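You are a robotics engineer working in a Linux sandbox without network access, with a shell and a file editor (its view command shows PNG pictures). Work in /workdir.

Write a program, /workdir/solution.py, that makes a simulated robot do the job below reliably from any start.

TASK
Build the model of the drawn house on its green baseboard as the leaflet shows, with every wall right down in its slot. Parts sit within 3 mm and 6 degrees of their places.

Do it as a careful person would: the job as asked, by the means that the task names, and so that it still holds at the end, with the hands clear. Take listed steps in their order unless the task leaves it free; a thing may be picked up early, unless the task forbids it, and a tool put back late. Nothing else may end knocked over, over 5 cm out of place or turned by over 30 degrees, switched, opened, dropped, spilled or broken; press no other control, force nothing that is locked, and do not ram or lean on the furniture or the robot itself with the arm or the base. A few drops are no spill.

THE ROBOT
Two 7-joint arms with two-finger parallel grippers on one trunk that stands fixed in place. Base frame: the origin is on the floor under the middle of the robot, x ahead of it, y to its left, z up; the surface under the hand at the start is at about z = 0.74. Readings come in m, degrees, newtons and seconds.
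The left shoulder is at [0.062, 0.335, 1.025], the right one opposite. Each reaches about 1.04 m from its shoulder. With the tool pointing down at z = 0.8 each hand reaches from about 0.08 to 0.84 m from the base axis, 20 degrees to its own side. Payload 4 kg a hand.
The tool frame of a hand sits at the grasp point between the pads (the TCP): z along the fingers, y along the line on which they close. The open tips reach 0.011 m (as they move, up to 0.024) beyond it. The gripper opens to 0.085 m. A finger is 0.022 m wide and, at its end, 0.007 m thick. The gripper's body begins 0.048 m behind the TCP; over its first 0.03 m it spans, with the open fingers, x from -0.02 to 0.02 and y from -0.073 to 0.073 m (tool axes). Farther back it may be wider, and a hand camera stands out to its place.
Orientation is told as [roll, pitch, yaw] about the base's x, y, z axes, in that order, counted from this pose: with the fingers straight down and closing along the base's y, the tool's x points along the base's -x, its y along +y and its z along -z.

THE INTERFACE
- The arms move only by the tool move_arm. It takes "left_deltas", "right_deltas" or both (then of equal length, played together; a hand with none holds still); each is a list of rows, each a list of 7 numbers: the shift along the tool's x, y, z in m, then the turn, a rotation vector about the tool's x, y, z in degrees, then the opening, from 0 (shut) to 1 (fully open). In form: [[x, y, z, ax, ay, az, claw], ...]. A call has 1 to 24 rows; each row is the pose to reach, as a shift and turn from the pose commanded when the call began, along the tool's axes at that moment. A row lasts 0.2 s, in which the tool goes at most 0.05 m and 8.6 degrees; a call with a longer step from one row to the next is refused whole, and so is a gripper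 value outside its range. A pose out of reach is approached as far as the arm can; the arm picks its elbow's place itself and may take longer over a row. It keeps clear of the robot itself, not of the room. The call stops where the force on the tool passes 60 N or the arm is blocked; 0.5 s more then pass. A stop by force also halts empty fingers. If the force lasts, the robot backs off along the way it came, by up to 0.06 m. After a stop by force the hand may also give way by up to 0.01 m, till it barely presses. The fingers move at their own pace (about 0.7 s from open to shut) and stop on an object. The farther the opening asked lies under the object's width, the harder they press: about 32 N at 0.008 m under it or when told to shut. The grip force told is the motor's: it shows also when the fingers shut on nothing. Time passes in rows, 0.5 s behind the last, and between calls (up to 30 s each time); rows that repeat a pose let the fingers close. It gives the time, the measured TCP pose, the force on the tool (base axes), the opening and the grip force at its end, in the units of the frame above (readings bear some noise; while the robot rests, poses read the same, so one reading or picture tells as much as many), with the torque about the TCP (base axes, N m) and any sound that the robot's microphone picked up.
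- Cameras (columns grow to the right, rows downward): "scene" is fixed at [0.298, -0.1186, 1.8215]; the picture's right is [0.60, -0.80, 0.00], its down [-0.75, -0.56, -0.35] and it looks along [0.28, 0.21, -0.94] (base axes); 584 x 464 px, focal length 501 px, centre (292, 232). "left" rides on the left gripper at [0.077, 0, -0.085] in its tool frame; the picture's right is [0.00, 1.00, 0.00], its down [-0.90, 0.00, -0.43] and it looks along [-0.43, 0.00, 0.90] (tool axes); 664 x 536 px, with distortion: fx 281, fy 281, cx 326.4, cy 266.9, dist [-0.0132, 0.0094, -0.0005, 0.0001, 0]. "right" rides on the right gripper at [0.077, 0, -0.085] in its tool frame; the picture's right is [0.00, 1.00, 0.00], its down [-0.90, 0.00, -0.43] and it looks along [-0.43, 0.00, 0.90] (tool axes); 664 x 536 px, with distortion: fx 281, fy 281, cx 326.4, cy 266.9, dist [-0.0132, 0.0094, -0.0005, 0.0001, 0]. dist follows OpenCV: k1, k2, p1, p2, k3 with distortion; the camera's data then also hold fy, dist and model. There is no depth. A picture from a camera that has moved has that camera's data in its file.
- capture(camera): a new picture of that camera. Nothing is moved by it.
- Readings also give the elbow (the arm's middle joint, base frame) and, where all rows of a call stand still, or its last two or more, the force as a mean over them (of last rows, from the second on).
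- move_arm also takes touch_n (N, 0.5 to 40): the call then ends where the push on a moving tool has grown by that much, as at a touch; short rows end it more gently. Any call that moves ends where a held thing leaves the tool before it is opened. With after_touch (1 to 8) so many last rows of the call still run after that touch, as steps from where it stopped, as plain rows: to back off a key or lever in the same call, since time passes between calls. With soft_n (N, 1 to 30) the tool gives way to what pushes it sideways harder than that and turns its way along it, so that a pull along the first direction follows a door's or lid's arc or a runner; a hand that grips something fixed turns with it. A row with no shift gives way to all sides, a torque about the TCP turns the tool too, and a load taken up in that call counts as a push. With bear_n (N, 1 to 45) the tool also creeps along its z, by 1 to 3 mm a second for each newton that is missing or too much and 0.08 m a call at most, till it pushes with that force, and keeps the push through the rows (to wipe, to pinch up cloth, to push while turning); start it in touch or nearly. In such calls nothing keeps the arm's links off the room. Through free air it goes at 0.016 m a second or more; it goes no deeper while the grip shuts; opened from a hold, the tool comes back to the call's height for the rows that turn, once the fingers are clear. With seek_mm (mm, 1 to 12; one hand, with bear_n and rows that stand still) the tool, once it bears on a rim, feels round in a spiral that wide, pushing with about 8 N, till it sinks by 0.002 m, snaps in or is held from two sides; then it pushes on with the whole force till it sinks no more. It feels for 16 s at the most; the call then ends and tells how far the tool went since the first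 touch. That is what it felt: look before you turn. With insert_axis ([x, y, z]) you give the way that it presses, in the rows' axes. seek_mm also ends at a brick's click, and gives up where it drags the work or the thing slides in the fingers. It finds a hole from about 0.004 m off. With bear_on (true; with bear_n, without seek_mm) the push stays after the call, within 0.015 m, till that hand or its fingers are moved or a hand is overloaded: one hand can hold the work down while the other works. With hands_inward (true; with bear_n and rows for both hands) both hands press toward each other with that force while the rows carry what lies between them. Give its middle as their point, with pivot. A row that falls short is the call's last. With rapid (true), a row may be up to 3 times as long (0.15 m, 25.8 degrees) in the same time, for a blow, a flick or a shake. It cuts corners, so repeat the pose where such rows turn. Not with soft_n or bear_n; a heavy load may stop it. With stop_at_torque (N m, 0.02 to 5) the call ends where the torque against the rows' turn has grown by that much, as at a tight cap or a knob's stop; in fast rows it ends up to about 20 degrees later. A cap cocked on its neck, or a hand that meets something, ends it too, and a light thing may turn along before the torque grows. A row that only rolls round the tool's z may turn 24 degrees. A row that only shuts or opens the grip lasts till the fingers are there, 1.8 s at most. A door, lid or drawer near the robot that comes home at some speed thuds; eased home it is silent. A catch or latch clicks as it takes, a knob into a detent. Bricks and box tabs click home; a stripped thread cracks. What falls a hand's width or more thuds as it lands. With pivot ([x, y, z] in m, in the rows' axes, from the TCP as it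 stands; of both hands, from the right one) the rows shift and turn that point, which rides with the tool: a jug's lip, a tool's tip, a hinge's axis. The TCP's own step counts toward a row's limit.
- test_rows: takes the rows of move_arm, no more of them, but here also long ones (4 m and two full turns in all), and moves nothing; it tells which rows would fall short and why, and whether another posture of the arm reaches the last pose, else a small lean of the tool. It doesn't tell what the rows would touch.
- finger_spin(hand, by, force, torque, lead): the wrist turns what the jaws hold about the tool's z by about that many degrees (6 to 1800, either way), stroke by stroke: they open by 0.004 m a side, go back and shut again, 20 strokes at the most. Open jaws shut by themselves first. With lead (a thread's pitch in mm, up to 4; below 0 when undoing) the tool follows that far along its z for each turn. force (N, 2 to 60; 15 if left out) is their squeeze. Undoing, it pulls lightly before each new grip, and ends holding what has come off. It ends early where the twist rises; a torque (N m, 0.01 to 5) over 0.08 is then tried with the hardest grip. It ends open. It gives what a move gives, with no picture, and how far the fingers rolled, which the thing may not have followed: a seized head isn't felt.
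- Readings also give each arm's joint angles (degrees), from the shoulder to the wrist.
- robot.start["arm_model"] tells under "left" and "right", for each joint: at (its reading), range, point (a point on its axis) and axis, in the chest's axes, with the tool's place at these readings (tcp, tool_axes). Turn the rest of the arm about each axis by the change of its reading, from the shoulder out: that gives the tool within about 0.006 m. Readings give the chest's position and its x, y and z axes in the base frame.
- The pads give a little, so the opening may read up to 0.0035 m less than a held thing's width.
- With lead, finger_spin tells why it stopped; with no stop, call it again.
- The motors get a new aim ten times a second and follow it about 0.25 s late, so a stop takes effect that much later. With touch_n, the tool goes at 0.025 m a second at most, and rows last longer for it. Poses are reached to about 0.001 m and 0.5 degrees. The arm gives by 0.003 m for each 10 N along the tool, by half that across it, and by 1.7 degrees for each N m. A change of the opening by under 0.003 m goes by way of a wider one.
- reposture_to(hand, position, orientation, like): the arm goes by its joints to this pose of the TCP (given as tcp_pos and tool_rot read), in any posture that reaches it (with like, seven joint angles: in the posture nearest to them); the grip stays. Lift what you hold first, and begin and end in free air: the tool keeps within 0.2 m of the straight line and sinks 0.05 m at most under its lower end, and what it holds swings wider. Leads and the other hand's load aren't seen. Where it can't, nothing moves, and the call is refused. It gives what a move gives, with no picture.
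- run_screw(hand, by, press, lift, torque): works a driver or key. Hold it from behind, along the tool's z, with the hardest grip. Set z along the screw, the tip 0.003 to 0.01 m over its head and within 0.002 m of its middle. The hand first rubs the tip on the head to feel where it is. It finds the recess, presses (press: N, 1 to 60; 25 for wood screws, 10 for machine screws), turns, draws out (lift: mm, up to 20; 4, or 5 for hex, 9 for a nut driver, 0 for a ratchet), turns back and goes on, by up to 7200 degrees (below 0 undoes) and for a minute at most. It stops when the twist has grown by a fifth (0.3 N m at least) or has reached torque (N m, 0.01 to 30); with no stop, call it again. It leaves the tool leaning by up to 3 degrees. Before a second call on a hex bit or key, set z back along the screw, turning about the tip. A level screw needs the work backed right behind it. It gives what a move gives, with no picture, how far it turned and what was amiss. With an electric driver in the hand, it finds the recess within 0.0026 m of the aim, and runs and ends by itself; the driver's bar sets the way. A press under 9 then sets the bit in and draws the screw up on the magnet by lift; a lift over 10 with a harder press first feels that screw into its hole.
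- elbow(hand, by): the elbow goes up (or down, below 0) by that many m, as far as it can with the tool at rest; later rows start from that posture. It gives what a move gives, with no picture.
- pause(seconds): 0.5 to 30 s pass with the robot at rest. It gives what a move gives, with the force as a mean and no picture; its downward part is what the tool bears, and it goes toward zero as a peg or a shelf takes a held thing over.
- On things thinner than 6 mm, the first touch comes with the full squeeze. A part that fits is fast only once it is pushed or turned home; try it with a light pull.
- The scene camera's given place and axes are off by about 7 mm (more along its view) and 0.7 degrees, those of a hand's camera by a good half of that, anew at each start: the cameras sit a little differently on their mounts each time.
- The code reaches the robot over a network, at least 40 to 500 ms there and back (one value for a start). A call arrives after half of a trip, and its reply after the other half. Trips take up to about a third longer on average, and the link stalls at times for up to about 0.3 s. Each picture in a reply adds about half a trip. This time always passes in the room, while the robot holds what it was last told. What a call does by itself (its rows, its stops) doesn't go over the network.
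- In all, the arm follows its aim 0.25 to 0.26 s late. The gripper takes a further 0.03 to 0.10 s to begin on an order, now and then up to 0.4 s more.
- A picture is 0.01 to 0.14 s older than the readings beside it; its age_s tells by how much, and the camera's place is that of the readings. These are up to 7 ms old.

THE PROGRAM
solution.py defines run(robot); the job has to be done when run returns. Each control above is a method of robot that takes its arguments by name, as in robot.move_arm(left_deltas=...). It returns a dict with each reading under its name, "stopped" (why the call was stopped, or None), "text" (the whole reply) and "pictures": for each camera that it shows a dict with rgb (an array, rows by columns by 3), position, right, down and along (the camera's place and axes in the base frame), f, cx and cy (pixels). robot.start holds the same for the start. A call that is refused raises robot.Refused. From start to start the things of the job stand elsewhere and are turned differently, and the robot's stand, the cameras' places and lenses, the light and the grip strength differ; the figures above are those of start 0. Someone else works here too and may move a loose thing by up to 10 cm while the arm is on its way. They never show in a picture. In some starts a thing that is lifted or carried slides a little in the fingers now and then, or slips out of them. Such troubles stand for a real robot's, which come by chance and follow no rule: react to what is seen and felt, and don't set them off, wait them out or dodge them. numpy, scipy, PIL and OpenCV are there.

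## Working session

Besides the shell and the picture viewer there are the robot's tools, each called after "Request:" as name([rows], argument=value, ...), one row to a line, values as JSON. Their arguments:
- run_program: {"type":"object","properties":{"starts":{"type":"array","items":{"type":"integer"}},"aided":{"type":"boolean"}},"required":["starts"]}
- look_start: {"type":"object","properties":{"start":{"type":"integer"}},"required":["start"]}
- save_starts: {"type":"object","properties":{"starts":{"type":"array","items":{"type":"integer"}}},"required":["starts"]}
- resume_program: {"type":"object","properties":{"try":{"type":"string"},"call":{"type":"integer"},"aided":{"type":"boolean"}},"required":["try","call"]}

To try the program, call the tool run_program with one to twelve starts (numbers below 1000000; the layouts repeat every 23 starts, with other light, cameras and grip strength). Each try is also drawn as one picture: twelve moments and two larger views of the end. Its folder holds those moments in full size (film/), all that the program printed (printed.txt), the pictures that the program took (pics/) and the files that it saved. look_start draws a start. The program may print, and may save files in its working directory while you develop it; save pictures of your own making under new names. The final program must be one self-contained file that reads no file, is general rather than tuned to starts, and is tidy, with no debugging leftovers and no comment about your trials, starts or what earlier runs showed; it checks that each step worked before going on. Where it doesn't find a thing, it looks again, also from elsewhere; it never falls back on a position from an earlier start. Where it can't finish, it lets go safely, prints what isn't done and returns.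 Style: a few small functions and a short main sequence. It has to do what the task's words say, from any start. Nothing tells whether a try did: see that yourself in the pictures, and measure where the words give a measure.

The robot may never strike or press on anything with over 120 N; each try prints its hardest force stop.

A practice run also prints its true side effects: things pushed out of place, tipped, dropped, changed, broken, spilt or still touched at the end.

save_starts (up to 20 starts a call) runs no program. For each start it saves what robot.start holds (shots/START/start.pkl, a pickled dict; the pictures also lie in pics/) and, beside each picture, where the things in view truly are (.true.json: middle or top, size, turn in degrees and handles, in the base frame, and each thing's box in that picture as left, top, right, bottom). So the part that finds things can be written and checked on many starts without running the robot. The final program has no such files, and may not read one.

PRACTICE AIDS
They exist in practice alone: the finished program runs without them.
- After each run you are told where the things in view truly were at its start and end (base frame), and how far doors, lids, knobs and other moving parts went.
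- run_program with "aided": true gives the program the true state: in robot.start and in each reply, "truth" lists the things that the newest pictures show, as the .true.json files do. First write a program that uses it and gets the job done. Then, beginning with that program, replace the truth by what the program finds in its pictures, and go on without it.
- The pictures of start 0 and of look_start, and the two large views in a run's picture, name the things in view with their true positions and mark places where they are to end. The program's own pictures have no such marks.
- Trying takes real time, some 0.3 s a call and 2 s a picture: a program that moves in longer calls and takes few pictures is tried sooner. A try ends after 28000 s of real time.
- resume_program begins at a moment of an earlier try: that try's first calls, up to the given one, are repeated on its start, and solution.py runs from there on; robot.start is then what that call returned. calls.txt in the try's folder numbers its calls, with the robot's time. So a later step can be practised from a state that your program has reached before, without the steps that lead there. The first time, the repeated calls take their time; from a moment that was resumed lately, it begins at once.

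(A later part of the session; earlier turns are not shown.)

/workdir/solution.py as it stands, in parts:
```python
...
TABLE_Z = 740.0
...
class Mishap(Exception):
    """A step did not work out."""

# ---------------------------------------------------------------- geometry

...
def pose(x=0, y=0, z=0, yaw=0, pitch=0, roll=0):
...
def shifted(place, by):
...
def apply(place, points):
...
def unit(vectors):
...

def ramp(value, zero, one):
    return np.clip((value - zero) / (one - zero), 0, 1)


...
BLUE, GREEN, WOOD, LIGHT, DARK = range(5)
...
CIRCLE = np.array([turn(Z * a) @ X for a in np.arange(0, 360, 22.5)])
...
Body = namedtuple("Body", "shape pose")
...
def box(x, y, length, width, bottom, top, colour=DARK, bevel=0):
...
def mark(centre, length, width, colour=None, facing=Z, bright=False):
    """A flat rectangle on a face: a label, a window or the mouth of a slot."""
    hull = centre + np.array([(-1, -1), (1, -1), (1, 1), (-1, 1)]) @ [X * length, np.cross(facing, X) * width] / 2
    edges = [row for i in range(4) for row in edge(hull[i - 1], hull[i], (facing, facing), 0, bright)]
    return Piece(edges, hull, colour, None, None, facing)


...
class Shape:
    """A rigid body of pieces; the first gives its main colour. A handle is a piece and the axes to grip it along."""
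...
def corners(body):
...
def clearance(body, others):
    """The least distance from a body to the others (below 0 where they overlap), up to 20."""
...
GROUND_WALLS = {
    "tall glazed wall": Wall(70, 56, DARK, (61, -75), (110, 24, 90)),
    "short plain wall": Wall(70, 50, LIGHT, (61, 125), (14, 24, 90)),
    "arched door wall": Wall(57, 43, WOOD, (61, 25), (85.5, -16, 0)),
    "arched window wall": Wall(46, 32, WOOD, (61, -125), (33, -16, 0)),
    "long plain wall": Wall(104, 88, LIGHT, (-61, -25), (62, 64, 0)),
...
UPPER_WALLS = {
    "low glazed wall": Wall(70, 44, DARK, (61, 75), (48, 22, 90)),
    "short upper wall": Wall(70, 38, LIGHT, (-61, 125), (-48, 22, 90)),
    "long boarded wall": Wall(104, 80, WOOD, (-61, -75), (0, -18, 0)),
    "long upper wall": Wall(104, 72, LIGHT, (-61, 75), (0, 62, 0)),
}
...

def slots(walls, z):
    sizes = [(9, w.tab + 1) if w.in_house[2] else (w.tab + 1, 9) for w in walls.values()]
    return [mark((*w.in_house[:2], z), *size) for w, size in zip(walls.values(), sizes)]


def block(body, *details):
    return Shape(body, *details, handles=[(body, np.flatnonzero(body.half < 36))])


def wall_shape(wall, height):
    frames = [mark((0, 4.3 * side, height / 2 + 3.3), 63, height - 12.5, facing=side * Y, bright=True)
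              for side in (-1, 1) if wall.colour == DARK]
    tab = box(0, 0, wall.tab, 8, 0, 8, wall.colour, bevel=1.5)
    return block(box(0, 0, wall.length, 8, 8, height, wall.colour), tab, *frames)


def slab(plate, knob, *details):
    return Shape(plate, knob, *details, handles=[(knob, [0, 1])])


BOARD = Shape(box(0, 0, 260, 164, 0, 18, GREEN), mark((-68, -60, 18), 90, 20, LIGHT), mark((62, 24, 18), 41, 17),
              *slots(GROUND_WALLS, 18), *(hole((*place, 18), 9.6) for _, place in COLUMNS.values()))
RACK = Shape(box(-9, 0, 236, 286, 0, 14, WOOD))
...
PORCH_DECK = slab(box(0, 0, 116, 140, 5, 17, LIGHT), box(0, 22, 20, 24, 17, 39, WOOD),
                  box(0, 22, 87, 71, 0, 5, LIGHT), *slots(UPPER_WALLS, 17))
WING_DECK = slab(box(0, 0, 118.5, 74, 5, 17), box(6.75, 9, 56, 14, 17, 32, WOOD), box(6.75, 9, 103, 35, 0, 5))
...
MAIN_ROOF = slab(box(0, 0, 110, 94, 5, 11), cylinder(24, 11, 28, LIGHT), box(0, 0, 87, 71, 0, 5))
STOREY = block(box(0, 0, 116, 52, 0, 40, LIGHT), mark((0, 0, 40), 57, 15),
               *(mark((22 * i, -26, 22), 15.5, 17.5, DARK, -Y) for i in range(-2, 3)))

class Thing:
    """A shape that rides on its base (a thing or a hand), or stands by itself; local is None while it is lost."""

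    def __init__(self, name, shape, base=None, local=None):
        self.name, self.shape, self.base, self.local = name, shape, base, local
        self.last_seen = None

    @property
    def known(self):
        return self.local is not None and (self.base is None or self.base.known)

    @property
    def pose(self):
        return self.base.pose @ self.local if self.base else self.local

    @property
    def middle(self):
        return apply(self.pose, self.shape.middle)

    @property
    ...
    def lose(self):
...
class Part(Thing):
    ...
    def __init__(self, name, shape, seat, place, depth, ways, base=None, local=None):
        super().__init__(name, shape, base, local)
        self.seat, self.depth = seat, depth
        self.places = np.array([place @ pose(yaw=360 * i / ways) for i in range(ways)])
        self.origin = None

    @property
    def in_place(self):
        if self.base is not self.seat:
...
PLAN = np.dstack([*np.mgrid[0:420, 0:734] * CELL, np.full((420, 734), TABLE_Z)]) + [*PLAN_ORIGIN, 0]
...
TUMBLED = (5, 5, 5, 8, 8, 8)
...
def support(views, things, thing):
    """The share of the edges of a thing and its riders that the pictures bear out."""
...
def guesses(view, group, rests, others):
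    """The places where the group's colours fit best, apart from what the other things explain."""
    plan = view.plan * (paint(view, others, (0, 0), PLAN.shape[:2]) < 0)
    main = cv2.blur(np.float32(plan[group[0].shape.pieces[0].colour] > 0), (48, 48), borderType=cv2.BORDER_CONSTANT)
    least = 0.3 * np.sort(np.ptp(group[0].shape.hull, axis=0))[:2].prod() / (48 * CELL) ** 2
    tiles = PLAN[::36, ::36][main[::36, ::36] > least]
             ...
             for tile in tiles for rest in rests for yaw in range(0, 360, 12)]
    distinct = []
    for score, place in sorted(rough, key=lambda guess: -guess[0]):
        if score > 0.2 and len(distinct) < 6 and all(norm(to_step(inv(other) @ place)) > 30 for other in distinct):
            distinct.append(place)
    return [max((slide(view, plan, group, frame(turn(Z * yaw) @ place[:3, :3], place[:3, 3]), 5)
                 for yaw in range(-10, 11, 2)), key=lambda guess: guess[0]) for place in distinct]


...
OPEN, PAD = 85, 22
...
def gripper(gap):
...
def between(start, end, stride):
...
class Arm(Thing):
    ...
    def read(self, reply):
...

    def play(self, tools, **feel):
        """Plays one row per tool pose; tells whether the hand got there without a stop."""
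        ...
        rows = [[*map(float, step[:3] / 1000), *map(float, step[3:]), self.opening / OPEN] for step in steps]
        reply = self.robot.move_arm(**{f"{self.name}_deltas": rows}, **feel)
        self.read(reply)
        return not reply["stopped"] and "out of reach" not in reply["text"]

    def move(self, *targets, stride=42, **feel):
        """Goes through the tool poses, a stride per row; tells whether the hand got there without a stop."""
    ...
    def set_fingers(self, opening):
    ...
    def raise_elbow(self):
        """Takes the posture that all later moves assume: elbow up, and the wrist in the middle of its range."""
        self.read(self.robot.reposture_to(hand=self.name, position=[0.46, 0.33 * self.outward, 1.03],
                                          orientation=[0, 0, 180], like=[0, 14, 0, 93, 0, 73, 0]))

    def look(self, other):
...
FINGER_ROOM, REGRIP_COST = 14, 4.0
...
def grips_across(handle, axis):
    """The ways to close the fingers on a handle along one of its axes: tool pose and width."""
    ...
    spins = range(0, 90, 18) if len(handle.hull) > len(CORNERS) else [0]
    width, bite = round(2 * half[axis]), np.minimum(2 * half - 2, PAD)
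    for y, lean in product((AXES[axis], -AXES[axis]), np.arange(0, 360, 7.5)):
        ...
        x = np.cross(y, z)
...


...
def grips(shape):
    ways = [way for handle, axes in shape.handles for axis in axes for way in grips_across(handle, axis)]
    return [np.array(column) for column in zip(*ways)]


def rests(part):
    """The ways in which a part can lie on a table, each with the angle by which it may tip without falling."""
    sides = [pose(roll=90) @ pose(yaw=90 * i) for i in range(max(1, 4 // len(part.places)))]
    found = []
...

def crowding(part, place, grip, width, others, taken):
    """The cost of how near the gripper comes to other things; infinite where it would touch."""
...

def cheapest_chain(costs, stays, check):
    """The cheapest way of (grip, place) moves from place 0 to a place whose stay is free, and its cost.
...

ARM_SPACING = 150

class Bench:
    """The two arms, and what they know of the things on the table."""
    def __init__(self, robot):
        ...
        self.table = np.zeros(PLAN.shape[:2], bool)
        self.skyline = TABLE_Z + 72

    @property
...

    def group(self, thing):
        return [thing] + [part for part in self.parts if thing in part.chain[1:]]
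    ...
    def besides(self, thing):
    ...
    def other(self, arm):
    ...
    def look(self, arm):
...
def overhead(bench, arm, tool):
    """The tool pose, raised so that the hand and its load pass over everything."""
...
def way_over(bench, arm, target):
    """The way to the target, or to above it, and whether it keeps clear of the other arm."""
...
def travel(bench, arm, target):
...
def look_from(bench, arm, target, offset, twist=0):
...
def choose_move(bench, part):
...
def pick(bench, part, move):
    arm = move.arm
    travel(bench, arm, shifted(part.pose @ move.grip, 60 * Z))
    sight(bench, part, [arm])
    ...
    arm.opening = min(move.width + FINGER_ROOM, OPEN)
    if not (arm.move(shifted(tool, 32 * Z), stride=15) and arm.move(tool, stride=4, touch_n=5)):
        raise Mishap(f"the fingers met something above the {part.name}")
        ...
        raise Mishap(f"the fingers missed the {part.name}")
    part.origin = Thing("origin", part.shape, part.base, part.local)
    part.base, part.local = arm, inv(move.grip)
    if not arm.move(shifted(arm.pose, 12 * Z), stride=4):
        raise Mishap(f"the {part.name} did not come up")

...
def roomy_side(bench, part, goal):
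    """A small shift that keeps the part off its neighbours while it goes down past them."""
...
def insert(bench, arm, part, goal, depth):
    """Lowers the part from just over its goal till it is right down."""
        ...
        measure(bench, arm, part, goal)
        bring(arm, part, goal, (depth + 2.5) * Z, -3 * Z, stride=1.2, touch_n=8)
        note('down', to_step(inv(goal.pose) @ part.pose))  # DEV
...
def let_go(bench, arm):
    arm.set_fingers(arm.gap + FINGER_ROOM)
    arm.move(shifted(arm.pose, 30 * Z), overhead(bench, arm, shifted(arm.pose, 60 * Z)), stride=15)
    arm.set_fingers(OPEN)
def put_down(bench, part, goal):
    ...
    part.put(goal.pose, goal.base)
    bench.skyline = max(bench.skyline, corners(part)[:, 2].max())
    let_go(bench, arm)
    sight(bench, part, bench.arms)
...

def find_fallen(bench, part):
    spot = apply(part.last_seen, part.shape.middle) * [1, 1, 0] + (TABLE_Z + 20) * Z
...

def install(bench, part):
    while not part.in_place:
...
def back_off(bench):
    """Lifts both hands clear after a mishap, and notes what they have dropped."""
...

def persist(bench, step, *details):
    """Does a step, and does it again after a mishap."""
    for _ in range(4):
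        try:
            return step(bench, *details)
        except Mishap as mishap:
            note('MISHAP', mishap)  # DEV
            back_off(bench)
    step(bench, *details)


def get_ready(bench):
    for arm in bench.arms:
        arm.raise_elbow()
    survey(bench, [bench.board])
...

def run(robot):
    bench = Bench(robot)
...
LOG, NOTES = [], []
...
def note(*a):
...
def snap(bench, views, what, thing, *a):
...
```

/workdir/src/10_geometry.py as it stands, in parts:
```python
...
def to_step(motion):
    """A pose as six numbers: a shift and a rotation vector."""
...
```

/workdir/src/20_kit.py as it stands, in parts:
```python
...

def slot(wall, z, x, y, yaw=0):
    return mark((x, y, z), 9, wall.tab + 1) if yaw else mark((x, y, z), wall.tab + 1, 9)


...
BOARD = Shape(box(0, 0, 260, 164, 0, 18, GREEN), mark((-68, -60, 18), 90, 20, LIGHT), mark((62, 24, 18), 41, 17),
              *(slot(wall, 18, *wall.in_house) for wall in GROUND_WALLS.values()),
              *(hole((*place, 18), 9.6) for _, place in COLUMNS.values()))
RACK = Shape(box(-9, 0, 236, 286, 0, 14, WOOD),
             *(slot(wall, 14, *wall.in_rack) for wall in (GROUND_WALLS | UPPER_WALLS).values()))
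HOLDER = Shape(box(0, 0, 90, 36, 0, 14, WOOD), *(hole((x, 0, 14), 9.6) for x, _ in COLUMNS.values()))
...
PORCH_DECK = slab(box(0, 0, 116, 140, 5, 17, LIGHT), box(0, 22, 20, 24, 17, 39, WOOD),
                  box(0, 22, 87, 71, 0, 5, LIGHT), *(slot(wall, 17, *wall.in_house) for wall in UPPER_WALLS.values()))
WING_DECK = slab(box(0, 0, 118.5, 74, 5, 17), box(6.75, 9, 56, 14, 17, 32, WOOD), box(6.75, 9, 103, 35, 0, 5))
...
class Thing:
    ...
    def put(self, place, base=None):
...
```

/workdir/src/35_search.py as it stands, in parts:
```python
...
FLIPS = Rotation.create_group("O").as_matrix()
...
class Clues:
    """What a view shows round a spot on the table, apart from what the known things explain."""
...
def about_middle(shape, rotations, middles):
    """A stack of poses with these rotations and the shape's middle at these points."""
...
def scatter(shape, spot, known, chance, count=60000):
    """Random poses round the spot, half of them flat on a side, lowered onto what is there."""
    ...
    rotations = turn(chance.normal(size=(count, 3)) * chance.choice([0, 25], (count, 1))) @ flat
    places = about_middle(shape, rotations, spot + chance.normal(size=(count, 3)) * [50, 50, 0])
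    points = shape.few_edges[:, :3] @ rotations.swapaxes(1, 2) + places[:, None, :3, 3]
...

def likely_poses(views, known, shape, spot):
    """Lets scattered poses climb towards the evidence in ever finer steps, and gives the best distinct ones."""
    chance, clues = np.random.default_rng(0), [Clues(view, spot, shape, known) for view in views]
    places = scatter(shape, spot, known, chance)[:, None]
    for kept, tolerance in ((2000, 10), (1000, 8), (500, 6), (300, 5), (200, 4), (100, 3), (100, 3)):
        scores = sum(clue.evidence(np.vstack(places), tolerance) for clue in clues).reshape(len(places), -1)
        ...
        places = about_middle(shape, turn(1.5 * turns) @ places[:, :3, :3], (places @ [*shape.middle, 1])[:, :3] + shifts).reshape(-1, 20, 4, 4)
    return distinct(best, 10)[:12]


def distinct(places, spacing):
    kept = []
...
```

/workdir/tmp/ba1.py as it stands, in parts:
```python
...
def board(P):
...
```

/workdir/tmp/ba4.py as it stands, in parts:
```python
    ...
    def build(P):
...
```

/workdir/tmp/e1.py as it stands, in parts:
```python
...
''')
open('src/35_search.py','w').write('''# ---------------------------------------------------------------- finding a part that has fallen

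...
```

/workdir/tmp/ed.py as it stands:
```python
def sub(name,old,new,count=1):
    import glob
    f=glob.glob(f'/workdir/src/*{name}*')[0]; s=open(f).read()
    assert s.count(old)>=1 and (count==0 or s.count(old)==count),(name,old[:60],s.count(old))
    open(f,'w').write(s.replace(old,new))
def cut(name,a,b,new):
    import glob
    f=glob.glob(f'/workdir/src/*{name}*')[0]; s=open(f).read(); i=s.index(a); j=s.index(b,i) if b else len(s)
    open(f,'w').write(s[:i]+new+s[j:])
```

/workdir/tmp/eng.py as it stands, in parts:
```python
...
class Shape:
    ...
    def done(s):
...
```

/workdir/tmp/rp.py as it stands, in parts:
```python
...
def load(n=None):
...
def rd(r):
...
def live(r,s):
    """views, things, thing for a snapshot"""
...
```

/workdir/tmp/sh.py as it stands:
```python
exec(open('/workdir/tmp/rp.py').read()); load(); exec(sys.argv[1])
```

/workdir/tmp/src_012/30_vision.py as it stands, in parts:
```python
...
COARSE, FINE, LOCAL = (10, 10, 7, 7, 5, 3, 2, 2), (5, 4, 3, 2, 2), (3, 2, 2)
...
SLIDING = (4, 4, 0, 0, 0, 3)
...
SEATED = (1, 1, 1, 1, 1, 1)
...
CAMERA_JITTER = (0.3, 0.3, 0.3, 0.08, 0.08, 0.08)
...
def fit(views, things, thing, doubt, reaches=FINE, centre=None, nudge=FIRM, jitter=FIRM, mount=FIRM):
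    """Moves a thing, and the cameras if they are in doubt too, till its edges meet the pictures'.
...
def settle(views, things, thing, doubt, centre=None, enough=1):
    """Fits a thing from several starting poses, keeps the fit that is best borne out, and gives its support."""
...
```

```bash
cd /workdir && cat > tmp/dk.py <<'E'
for s in (24,25,26,30,32,33,35,39):
    r=(12,s); out={'porch deck':'','wing deck':''}
    for nm in ('porch deck','low glazed wall','short upper wall','long boarded wall','long upper wall','wing storey','wing roof','main roof'):
        S=[x for x in rd(r)[1] if x['name']==nm and x['what']=='relocate'][-1]
        for n in out:
            views,things,t=live(r,S); w=[t for t in things if t.name==n][0]; b=things[0]
            w.put(w.pose); fit(views,things,b,SLIDING,LOCAL,jitter=CAMERA_JITTER); w.put(w.pose,b)
            sh=settle(views,things,w,SEATED,enough=.85); d=to_step(inv(w.places[0])@w.local)
            out[n]+=f' ({d[0]:.1f},{d[1]:.1f}){sh:.2f}'
    for n in out: print(s,n[:5],out[n])
E
python tmp/sh.py "exec(open('tmp/dk.py').read())"
```

```text
24 porch  (-0.1,-0.5)0.95 (-0.5,-0.4)0.85 (-0.1,-0.2)0.81 (0.1,-0.1)0.82 (0.1,-0.3)0.84 (0.3,0.3)0.86 (0.5,0.1)0.90 (0.2,-0.2)0.87
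24 wing   (-0.0,0.1)0.90 (-0.4,-0.3)0.89 (-0.3,-0.3)0.87 (0.5,-0.6)0.80 (-0.9,-0.0)0.87 (-0.0,-0.5)0.91 (-0.5,-0.7)0.85 (-0.5,-0.5)0.94
25 porch  (0.4,-0.8)0.95 (0.5,-1.0)0.96 (0.3,-0.9)0.89 (0.3,-0.3)0.90 (0.1,-0.4)0.86 (0.6,-0.0)0.88 (1.7,0.5)0.94 (0.5,-0.0)0.85
25 wing   (-0.9,0.6)0.85 (-1.2,0.6)0.95 (-0.7,0.5)0.87 (-0.7,0.1)0.90 (-0.4,-0.0)0.93 (-0.6,0.1)0.94 (-1.6,-0.4)0.71 (-1.3,0.3)0.86
26 porch  (-0.6,0.6)0.95 (-0.7,0.5)0.95 (-0.4,0.4)0.87 (-0.7,0.5)0.87 (-0.9,0.6)0.87 (-0.1,0.5)0.89 (-0.2,0.6)0.89 (-0.3,0.7)0.91
26 wing   (0.3,0.3)0.92 (0.0,0.1)0.96 (0.3,0.1)0.93 (-0.1,0.3)0.88 (-0.8,0.4)0.92 (-0.0,-0.1)0.95 (0.5,-0.2)0.93 (0.8,0.0)0.94
30 porch  (0.6,0.7)0.93 (0.7,0.4)0.91 (0.6,0.3)0.92 (0.5,0.5)0.91 (0.5,0.4)0.82 (0.2,0.2)0.93 (0.6,0.4)0.90 (0.4,0.8)0.89
30 wing   (-1.3,-0.6)0.87 (-1.6,-0.9)0.90 (-1.5,-0.7)0.90 (-1.1,-1.1)0.92 (-0.9,-0.8)0.91 (-0.7,0.2)0.94 (-0.8,-0.0)0.94 (0.1,0.2)0.84
32 porch  (-0.3,0.6)0.92 (0.9,0.1)0.95 (1.7,-0.6)0.86 (0.6,-1.0)0.89 (0.6,-0.2)0.87 (0.3,0.0)0.85 (0.3,-0.1)0.90 (-0.8,-0.0)0.79
32 wing   (0.1,-1.1)0.90 (-1.0,-0.9)0.92 (-1.0,-0.5)0.86 (-0.1,0.4)0.80 (-0.8,-0.4)0.87 (0.9,-0.2)0.93 (0.9,-0.4)0.89 (1.1,-0.0)0.87
33 porch  (-0.8,0.4)0.94 (-0.7,0.7)0.86 (-0.2,0.5)0.89 (-0.7,0.9)0.86 (0.2,0.4)0.77 (-0.3,0.1)0.87 (-0.3,0.3)0.90 (-0.6,0.4)0.94
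33 wing   (0.1,0.6)0.92 (-0.2,0.9)0.90 (-0.2,0.6)0.86 (-0.1,0.4)0.79 (-0.5,0.9)0.95 (0.1,0.2)0.94 (-0.0,0.7)0.88 (0.2,0.8)0.94
35 porch  (0.4,0.7)0.94 (0.2,1.1)0.90 (0.4,0.9)0.91 (0.5,0.8)0.92 (1.0,0.4)0.87 (0.3,0.4)0.94 (1.2,1.0)0.91 (-0.1,-0.7)0.78
35 wing   (-0.6,-0.3)0.84 (-0.5,-0.9)0.92 (-0.7,-0.5)0.90 (-0.9,-0.3)0.89 (-0.9,-0.2)0.93 (-0.1,-0.2)0.97 (-1.7,-0.5)0.82 (-0.8,-0.0)0.91
39 porch  (-0.7,0.8)0.93 (-0.8,0.3)0.88 (-0.2,0.8)0.83 (0.1,0.3)0.81 (-0.1,0.6)0.87 (0.1,0.4)0.88 (0.0,0.4)0.90 (-0.1,0.5)0.87
39 wing   (0.0,0.6)0.92 (-0.3,0.8)0.92 (-0.5,0.1)0.87 (-0.3,0.6)0.80 (-0.9,0.5)0.80 (-0.0,0.8)0.93 (0.0,1.0)0.90 (0.1,0.9)0.97
```

```bash
cd /workdir && cat > tmp/e3.py <<'E'
import sys; sys.path.insert(0,'tmp')
from ed import *
# ---- kit
sub('kit','''def slot(wall, z, x, y, yaw=0):
    return mark((x, y, z), 9, wall.tab + 1) if yaw else mark((x, y, z), wall.tab + 1, 9)
''','''def slots(walls, z):
    sizes = [(9, w.tab + 1) if w.in_house[2] else (w.tab + 1, 9) for w in walls.values()]
    return [mark((*w.in_house[:2], z), *size) for w, size in zip(walls.values(), sizes)]
''')
sub('kit','''*(slot(wall, 18, *wall.in_house) for wall in GROUND_WALLS.values()),
              *(hole''','''*slots(GROUND_WALLS, 18), *(hole''')
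sub('kit','''*(slot(wall, 14, *wall.in_rack) for wall''','''*(mark((*wall.in_rack, 14), wall.tab + 4, 10) for wall''')
sub('kit','''*(slot(wall, 17, *wall.in_house) for wall in UPPER_WALLS.values()))''','''*slots(UPPER_WALLS, 17))''')
cut('kit','def block(','BOARD = ','''def wall_shape(wall, height):
    body, tab = box(0, 0, wall.length, 8, 8, height, wall.colour), box(0, 0, wall.tab, 8, 0, 8, wall.colour, bevel=1.5)
    frames = [mark((0, 4.3 * side, height / 2 + 3.3), 63, height - 12.5, facing=side * Y, bright=True)
              for side in (-1, 1) if wall.colour == DARK]
    return Shape(body, tab, *frames, handles=[(body, [0, 1]), (box(0, 0, wall.tab, 8, 0, height), [2])])


def slab(plate, knob, *details):
    return Shape(plate, knob, *details, handles=[(knob, [0, 1])])


''')
cut('kit','STOREY = ','class Thing','''STOREY = Shape(box(0, 0, 116, 52, 0, 40, LIGHT), mark((0, 0, 40), 57, 15),
               *(mark((22 * i, 26 * side, 22), 15.5, 17.5, DARK, side * Y) for i in range(-2, 3) for side in (-1, 1)),
               handles=[(box(0, 0, 116, 52, 0, 40), [1, 2])])


''')
sub('kit','''        self.origin = None

    @property
    def in_place''','''        self.origin = base and self.whereabouts()

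    def whereabouts(self):
        return Thing(self.name, self.shape, self.base, self.local)

    @property
    def in_place''')
# ---- plan
sub('plan','np.minimum(2 * half - 2, PAD)','np.minimum(2 * half - np.minimum(half / 2, 3), PAD)')
sub('plan','''for way in grips_across(handle, axis)]
''','''for way in grips_across(handle, axis)
            if way[1] + FINGER_ROOM < OPEN]
''')
sub('plan','range(max(1, 4 // len(part.places)))','range(4)')
cut('plan','def crowding','def cheapest_chain','''def withdrawn(tool, by):
    """The tool pose, drawn up as steeply as the faces between its fingers allow."""
    return shifted(tool, by * unit(Z - tool[:3, 1] * tool[2, 1]))


def crowding(part, place, grip, width, others, taken):
    """The cost of how near the gripper comes to other things; infinite where it would touch."""
    shut, ajar = (Body(gripper(min(gap, OPEN)), place @ grip) for gap in (width, width + FINGER_ROOM))
    if corners(shut)[:, 2].min() < TABLE_Z + 1 or not taken and clearance(ajar, [Body(part.shape, place)]) < 0.5:
        return np.inf
    room = min(clearance(hand, others) for hand in (shut, ajar, Body(ajar.shape, withdrawn(ajar.pose, 25))))
    return np.inf if room < 1 else 3 * ramp(room, 8, 1) ** 2


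def way_out(part, others):
    """The direction in which a part can be lifted without catching on anything above it."""
    ways = [Z, *(Z + CIRCLE[::2])]
    return max(ways, key=lambda way: min(0.5, *(clearance(Body(part.shape, shifted(part.pose, far * way + 12 * Z)), others)
                                                for far in range(5, 60, 10))))


''')
# ---- search
sub('search','''    return distinct(best, 10)[:12]
''','''    return distinct(best, 10)[:10]
''')
sub('search','''def likely_poses(views, known, shape, spot):''','''def climb(clues, shape, places, chance):''')
sub('search','''    chance, clues = np.random.default_rng(0), [Clues(view, spot, shape, known) for view in views]
    places = scatter(shape, spot, known, chance)[:, None]
''','''    places = places[:, None]
''')
sub('search','[50, 50, 0]','[55, 55, 0]')
open('src/35_search.py','a').write('''def discover(views, known, part, spot):
    """Puts the part in the pose near the spot that the views bear out best, and tells how well they do."""
    chance, clues = np.random.default_rng(0), [Clues(view, spot, part.shape, known) for view in views]

    def judged(place):
        part.put(place)
        fit(views, known + [part], part, TUMBLED)
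        evidence = sum(clue.evidence(part.pose[None], 3)[0] for clue in clues) / len(part.shape.few_edges)
        return evidence * support(views, known + [part], part), part.pose

    places = [part.last_seen, *climb(clues, part.shape, scatter(part.shape, spot, known, chance), chance)]
    _, best = max(map(judged, places), key=lambda found: found[0])
    flips = about_middle(part.shape, best[:3, :3] @ FLIPS, apply(best, part.shape.middle))
    merit, best = max(map(judged, flips), key=lambda found: found[0])
    part.put(max(best @ inv(part.places[0]) @ part.places, key=lambda twin: twin[2, 1]))
    return merit


''')
sub('vision','''    distinct = []
    for score, place in sorted(rough, key=lambda guess: -guess[0]):
        if score > 0.2 and len(distinct) < 6 and all(norm(to_step(inv(other) @ place)) > 30 for other in distinct):
            distinct.append(place)
''','''    likely = [place for score, place in sorted(rough, key=lambda guess: -guess[0]) if score > 0.2]
''')
sub('vision','for place in distinct]','for place in distinct(likely, 30, 6)]')
sub('search','distinct(best, 10)[:10]','distinct(best, 10, 10)')
cut('search','def distinct','def discover','')
sub('geometry','''def ramp(''','''def distinct(places, spacing, count):
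    """The first so many poses that differ from each other."""
    kept = []
    for place in places:
        if len(kept) < count and all(norm(to_step(inv(other) @ place)) > spacing for other in kept):
            kept.append(place)
    return kept


def ramp(''')
# ---- arm
sub('arm','''    def play(self''','''    def order(self, control, **details):
        try:
            reply = control(**details)
        except self.robot.Refused as refusal:
            raise Mishap(f"the {self.name} arm refused: {refusal}") from refusal
        self.read(reply)
        return reply

    def play(self''')
sub('arm','''        reply = self.robot.move_arm(**{f"{self.name}_deltas": rows}, **feel)
        self.read(reply)
''','''        reply = self.order(self.robot.move_arm, **{f"{self.name}_deltas": rows}, **feel)
''')
sub('arm','''        self.read(self.robot.reposture_to(hand=self.name, position=[0.46, 0.33 * self.outward, 1.03],
                                          orientation=[0, 0, 180], like=[0, 14, 0, 93, 0, 73, 0]))
''','''        self.order(self.robot.reposture_to, hand=self.name, position=[0.46, 0.33 * self.outward, 1.03],
                   orientation=[0, 0, 180], like=[0, 14, 0, 93, 0, 73, 0])
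''')
# ---- job
sub('job','''        self.skyline = TABLE_Z + 72
''','')
sub('job','''    def group(self, thing):''','''    @property
    def skyline(self):
        return max([TABLE_Z + 72] + [corners(t)[:, 2].max() for t in self.things if t.base not in self.arms])

    def group(self, thing):''')
sub('job','''    bench.skyline = max(bench.skyline, corners(part)[:, 2].max())
''','')
sub('job','shifted(part.pose @ move.grip, 60 * Z))','withdrawn(part.pose @ move.grip, 60))')
sub('job','''    if not (arm.move(shifted(tool, 32 * Z), stride=15) and''','''    if not (arm.move(withdrawn(tool, 32), stride=15) and''')
sub('job','''    part.origin = Thing("origin", part.shape, part.base, part.local)
    part.base, part.local = arm, inv(move.grip)
    if not arm.move(shifted(arm.pose, 12 * Z), stride=4):
''','''    way, lifted = way_out(part, bench.besides(part)), shifted(arm.pose, 12 * Z)
    part.origin, part.base, part.local = part.whereabouts(), arm, inv(move.grip)
    if not arm.move(lifted, shifted(lifted, 50 * norm(way[:2]) * way), stride=4):
''')
sub('job','(depth + 2.5) * Z, -3 * Z, stride','(depth + 2.5) * Z, -3 * Z, -0.5 * Z, stride')
sub('job','arm.move(shifted(arm.pose, 30 * Z), overhead(bench, arm, shifted(arm.pose, 60 * Z)), stride=15)','arm.move(withdrawn(arm.pose, 30), overhead(bench, arm, withdrawn(arm.pose, 60)), stride=15)')
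cut('job','def find_fallen','def install','''def search_round(bench, part, spot):
    """Looks for a fallen part from four sides of a spot, and tells whether it is there."""
    spot = np.array([*spot[:2], TABLE_Z])
    arm = min(bench.arms, key=lambda arm: norm(arm.shoulder - spot))
    views = [look_from(bench, arm, spot + 30 * Z, offset)
             for offset in ((30, 0, 280), (-40, 130, 250), (-160, 0, 240), (-40, -130, 250))]
    merit = discover(views, bench.things, part, spot)
    snap(bench, views, 'fallen', part, merit, part.middle, part.middle - spot, 'up', part.pose[2, :3])  # DEV
    if merit < 0.3:
        part.put(None)
    return part.known


def find_fallen(bench, part):
    """Searches back along the way that a part was carried and then all round, and takes a second, closer look."""
    lost = apply(part.last_seen, part.shape.middle)
    back = part.origin.middle - lost
    for offset in (0, *150 * CIRCLE[::2]):
        if search_round(bench, part, lost + unit(back) * min(60, norm(back)) + offset):
            spot = part.middle
            part.lose()
            if search_round(bench, part, spot):
                return
    raise Mishap(f"cannot find the {part.name}")


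''')
cut('job','def run(robot)',None,'''def put_back(bench, part):
    """Returns a held part to where it was taken from."""
    if part.base in bench.arms:
        put_down(bench, part, part.origin)


def stand_clear(bench):
    for arm in bench.arms:
        if bench.load(arm):
            arm.move(shifted(arm.pose, (TABLE_Z - arm.pose[2, 3]) * Z), stride=5, touch_n=4)
            bench.load(arm).lose()
            let_go(bench, arm)
        travel(bench, arm, arm.rest)


def run(robot):
    bench = Bench(robot)
    if persist(bench, get_ready) and persist(bench, draw_board_nearer):
        for part in bench.parts:
            if not persist(bench, install, part):
                persist(bench, put_back, part)
                break
    persist(bench, stand_clear)
    missing = [part.name for part in bench.parts if not part.in_place]
    print("Not in place: " + ", ".join(missing) if missing else "The house is built.")
''')
cut('job','def persist','def get_ready','''def persist(bench, step, *details):
    """Does a step, again after each mishap up to a limit, and tells whether it got done."""
    for tries_left in reversed(range(TRIES)):
        try:
            step(bench, *details)
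            return True
        except Mishap as mishap:
            note('MISHAP', mishap)  # DEV
            print("Trying again:" if tries_left else "Giving up:", mishap)
            back_off(bench)
    return False


''')
sub('job','ARM_SPACING = 150','ARM_SPACING, TRIES = 150, 8')
E
python tmp/e3.py && cat > src/dev_drops.txt <<'E'


# deliberate drops, to practise the recovery
_hover, _install, _DROP = hover, install, dict(done=set())


def hover(bench, arm, part, goal, height):
    rng = _DROP.setdefault('rng', np.random.default_rng(int(abs(LOG[0][2]['left_ft_force'][0] * 10) + LOG[0][2]['right_tcp_pos'][0] * 1e4)))
    if part.name not in _DROP['done']:
        _DROP['done'].add(part.name)
        if rng.random() < DROP_P(part):
            target = shifted(goal.pose, roomy_side(bench, part, goal) + (height + 18) * Z) @ inv(part.local)
            path, clear = way_over(bench, arm, target)
            if not clear:
                travel(bench, bench.other(arm), bench.other(arm).rest)
            rows = [arm.pose]
            for t in path:
                rows += between(rows[-1], t, 42)
            k = int(rng.integers(5, len(rows) + 3))
            rows = (rows[1:] + [rows[-1]] * 9)[:k + 4]
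            if len(rows) > 24:
                arm.move(*rows[:-24])
            rows = rows[-24:]
            steps = [to_step(inv(arm.pose) @ t) for t in rows]
            R = [[*map(float, s[:3] / 1000), *map(float, s[3:]), 0.0 if i < len(rows) - 4 else min(1, (arm.gap + 7) / OPEN)] for i, s in enumerate(steps)]
            arm.order(arm.robot.move_arm, **{f"{arm.name}_deltas": R})
            arm.set_fingers(0)
            raise Mishap(f'DEV DROP {k}/{len(path)}')
    _hover(bench, arm, part, goal, height)
E
cat > build.py <<'E'
"""python build.py [final | drops "<expr of part>"]: joins src/*.py into solution.py (dev build keeps '# DEV' lines and adds logging)."""
import glob,sys
def source(dev=True):
    s=''.join(open(f).read() for f in sorted(glob.glob('/workdir/src/*.py')))
    if dev: return s+open('/workdir/src/dev_tail.txt').read()
    return ''.join(l for l in s.splitlines(True) if not l.rstrip().endswith('# DEV'))
if __name__=='__main__':
    s=source(sys.argv[1:]!=['final'])
    if sys.argv[1:2]==['drops']: s+=open('/workdir/src/dev_drops.txt').read()+'\n\nDROP_P = lambda part: '+sys.argv[2]+'\n'
    compile(s,'solution.py','exec'); open('/workdir/solution.py','w').write(s); print(s.count('\n'),'lines')
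E
cat >> tmp/rp.py <<'E'
def offline_bench(r,S):
    """a Bench in the state of a snapshot"""
    class R: start=rd(r)[0][0][2]; Refused=KeyError
    b=Bench(R); N={t.name:t for t in b.stands+b.parts+b.arms}
    for a in b.arms: a.read(rd(r)[0][max(j for j in range(S['i']+1) if rd(r)[0][j][0]!='capture')][2])
    for n,(p,base) in S['things'].items(): N[n].put(p)
    for n,(p,base) in S['things'].items():
        if base: N[n].put(p,N[base])
    b.table=(PLAN[...,0]>b.board.pose[0,3]-270)&(PLAN[...,0]<b.board.pose[0,3]+130)&(abs(PLAN[...,1])<600)
    return b,N[S['name']]
E
cat > tmp/f3.py <<'E'
import time
_cc=cheapest_chain
def cheapest_chain(*a):
    m,c=_cc(*a); print('   chain',len(m),round(c,1)); return m,c
for s in (23,28,31,43):
    r=(12,s); S=[x for x in rd(r)[1] if x['what']=='fallen'][-1]
    views,things,t=live(r,S); b,p=offline_bench(r,S); spot=t.middle*[1,1,0]+TABLE_Z*Z; p.lose()
    print(s,discover(views,b.things,p,spot),len(grips(p.shape)[0])); t0=time.time()
    try: choose_move(b,p); print(NOTES[-1])
    except Mishap as e: print(e)
    print(time.time()-t0, way_out(p,b.besides(p)))
E
python tmp/sh.py "exec(open('tmp/f3.py').read())"
```

```text
23 0.864100188770533 320
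   chain 0 inf
   chain 3 25.6
  -1 plan long upper wall left w 55 final False cost 25.58 lean 7.86 [533.16 16.00 744.00 69.28 -69.28 -69.28]
1.096724271774292 [0. 0. 1.]
28 1.2235990264728644 320
   chain 1 0.0
  -1 plan wing back wall left w 8 final True cost 0.04 lean 0.03 [623.35 16.44 751.00 -0.00 -0.00 -94.53]
0.006511211395263672 [0. 0. 1.]
31 0.7502973199419716 480
   chain 0 inf
   chain 2 16.8
  -1 plan short plain wall right w 70 final False cost 16.85 lean 17.08 [476.20 32.05 744.00 80.93 46.72 46.72]
1.4138760566711426 [0. 0. 1.]
43 0.6043458509176673 480
   chain 0 inf
   chain 2 15.7
  -1 plan arched door wall right w 57 final False cost 15.67 lean 7.33 [531.70 31.99 744.00 80.93 -46.72 -46.72]
1.307866096496582 [0. 0. 1.]
```

```bash
cd /workdir && python - <<'E'
import pickle,glob
for d in sorted(glob.glob('runs/00*')):
    try: L=pickle.load(open(d+'/log.pkl','rb'))
    except Exception as e: print(d,e); continue
    r=L[-1][2] if isinstance(L[-1],tuple) else L[-1]
    print(d,'truth' in r, len(r['text']), r.get('truth',[None])[:1])
E
python build.py drops "0.4"
```

```text
runs/002_start1 [Errno 2] No such file or directory: 'runs/002_start1/log.pkl'
runs/004_start0 True 5 [{'name': 'model baseboard', 'centre': [0.678, 0.118, 0.749], 'size': [0.26, 0.164, 0.018], 'yaw': -91.0, 'tilt': 0, 'foot_top_z': [0.74, 0.758]}]
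1444 lines
Traceback (most recent call last):
  File "<stdin>", line 6, in <module>
KeyError: 'text'
```

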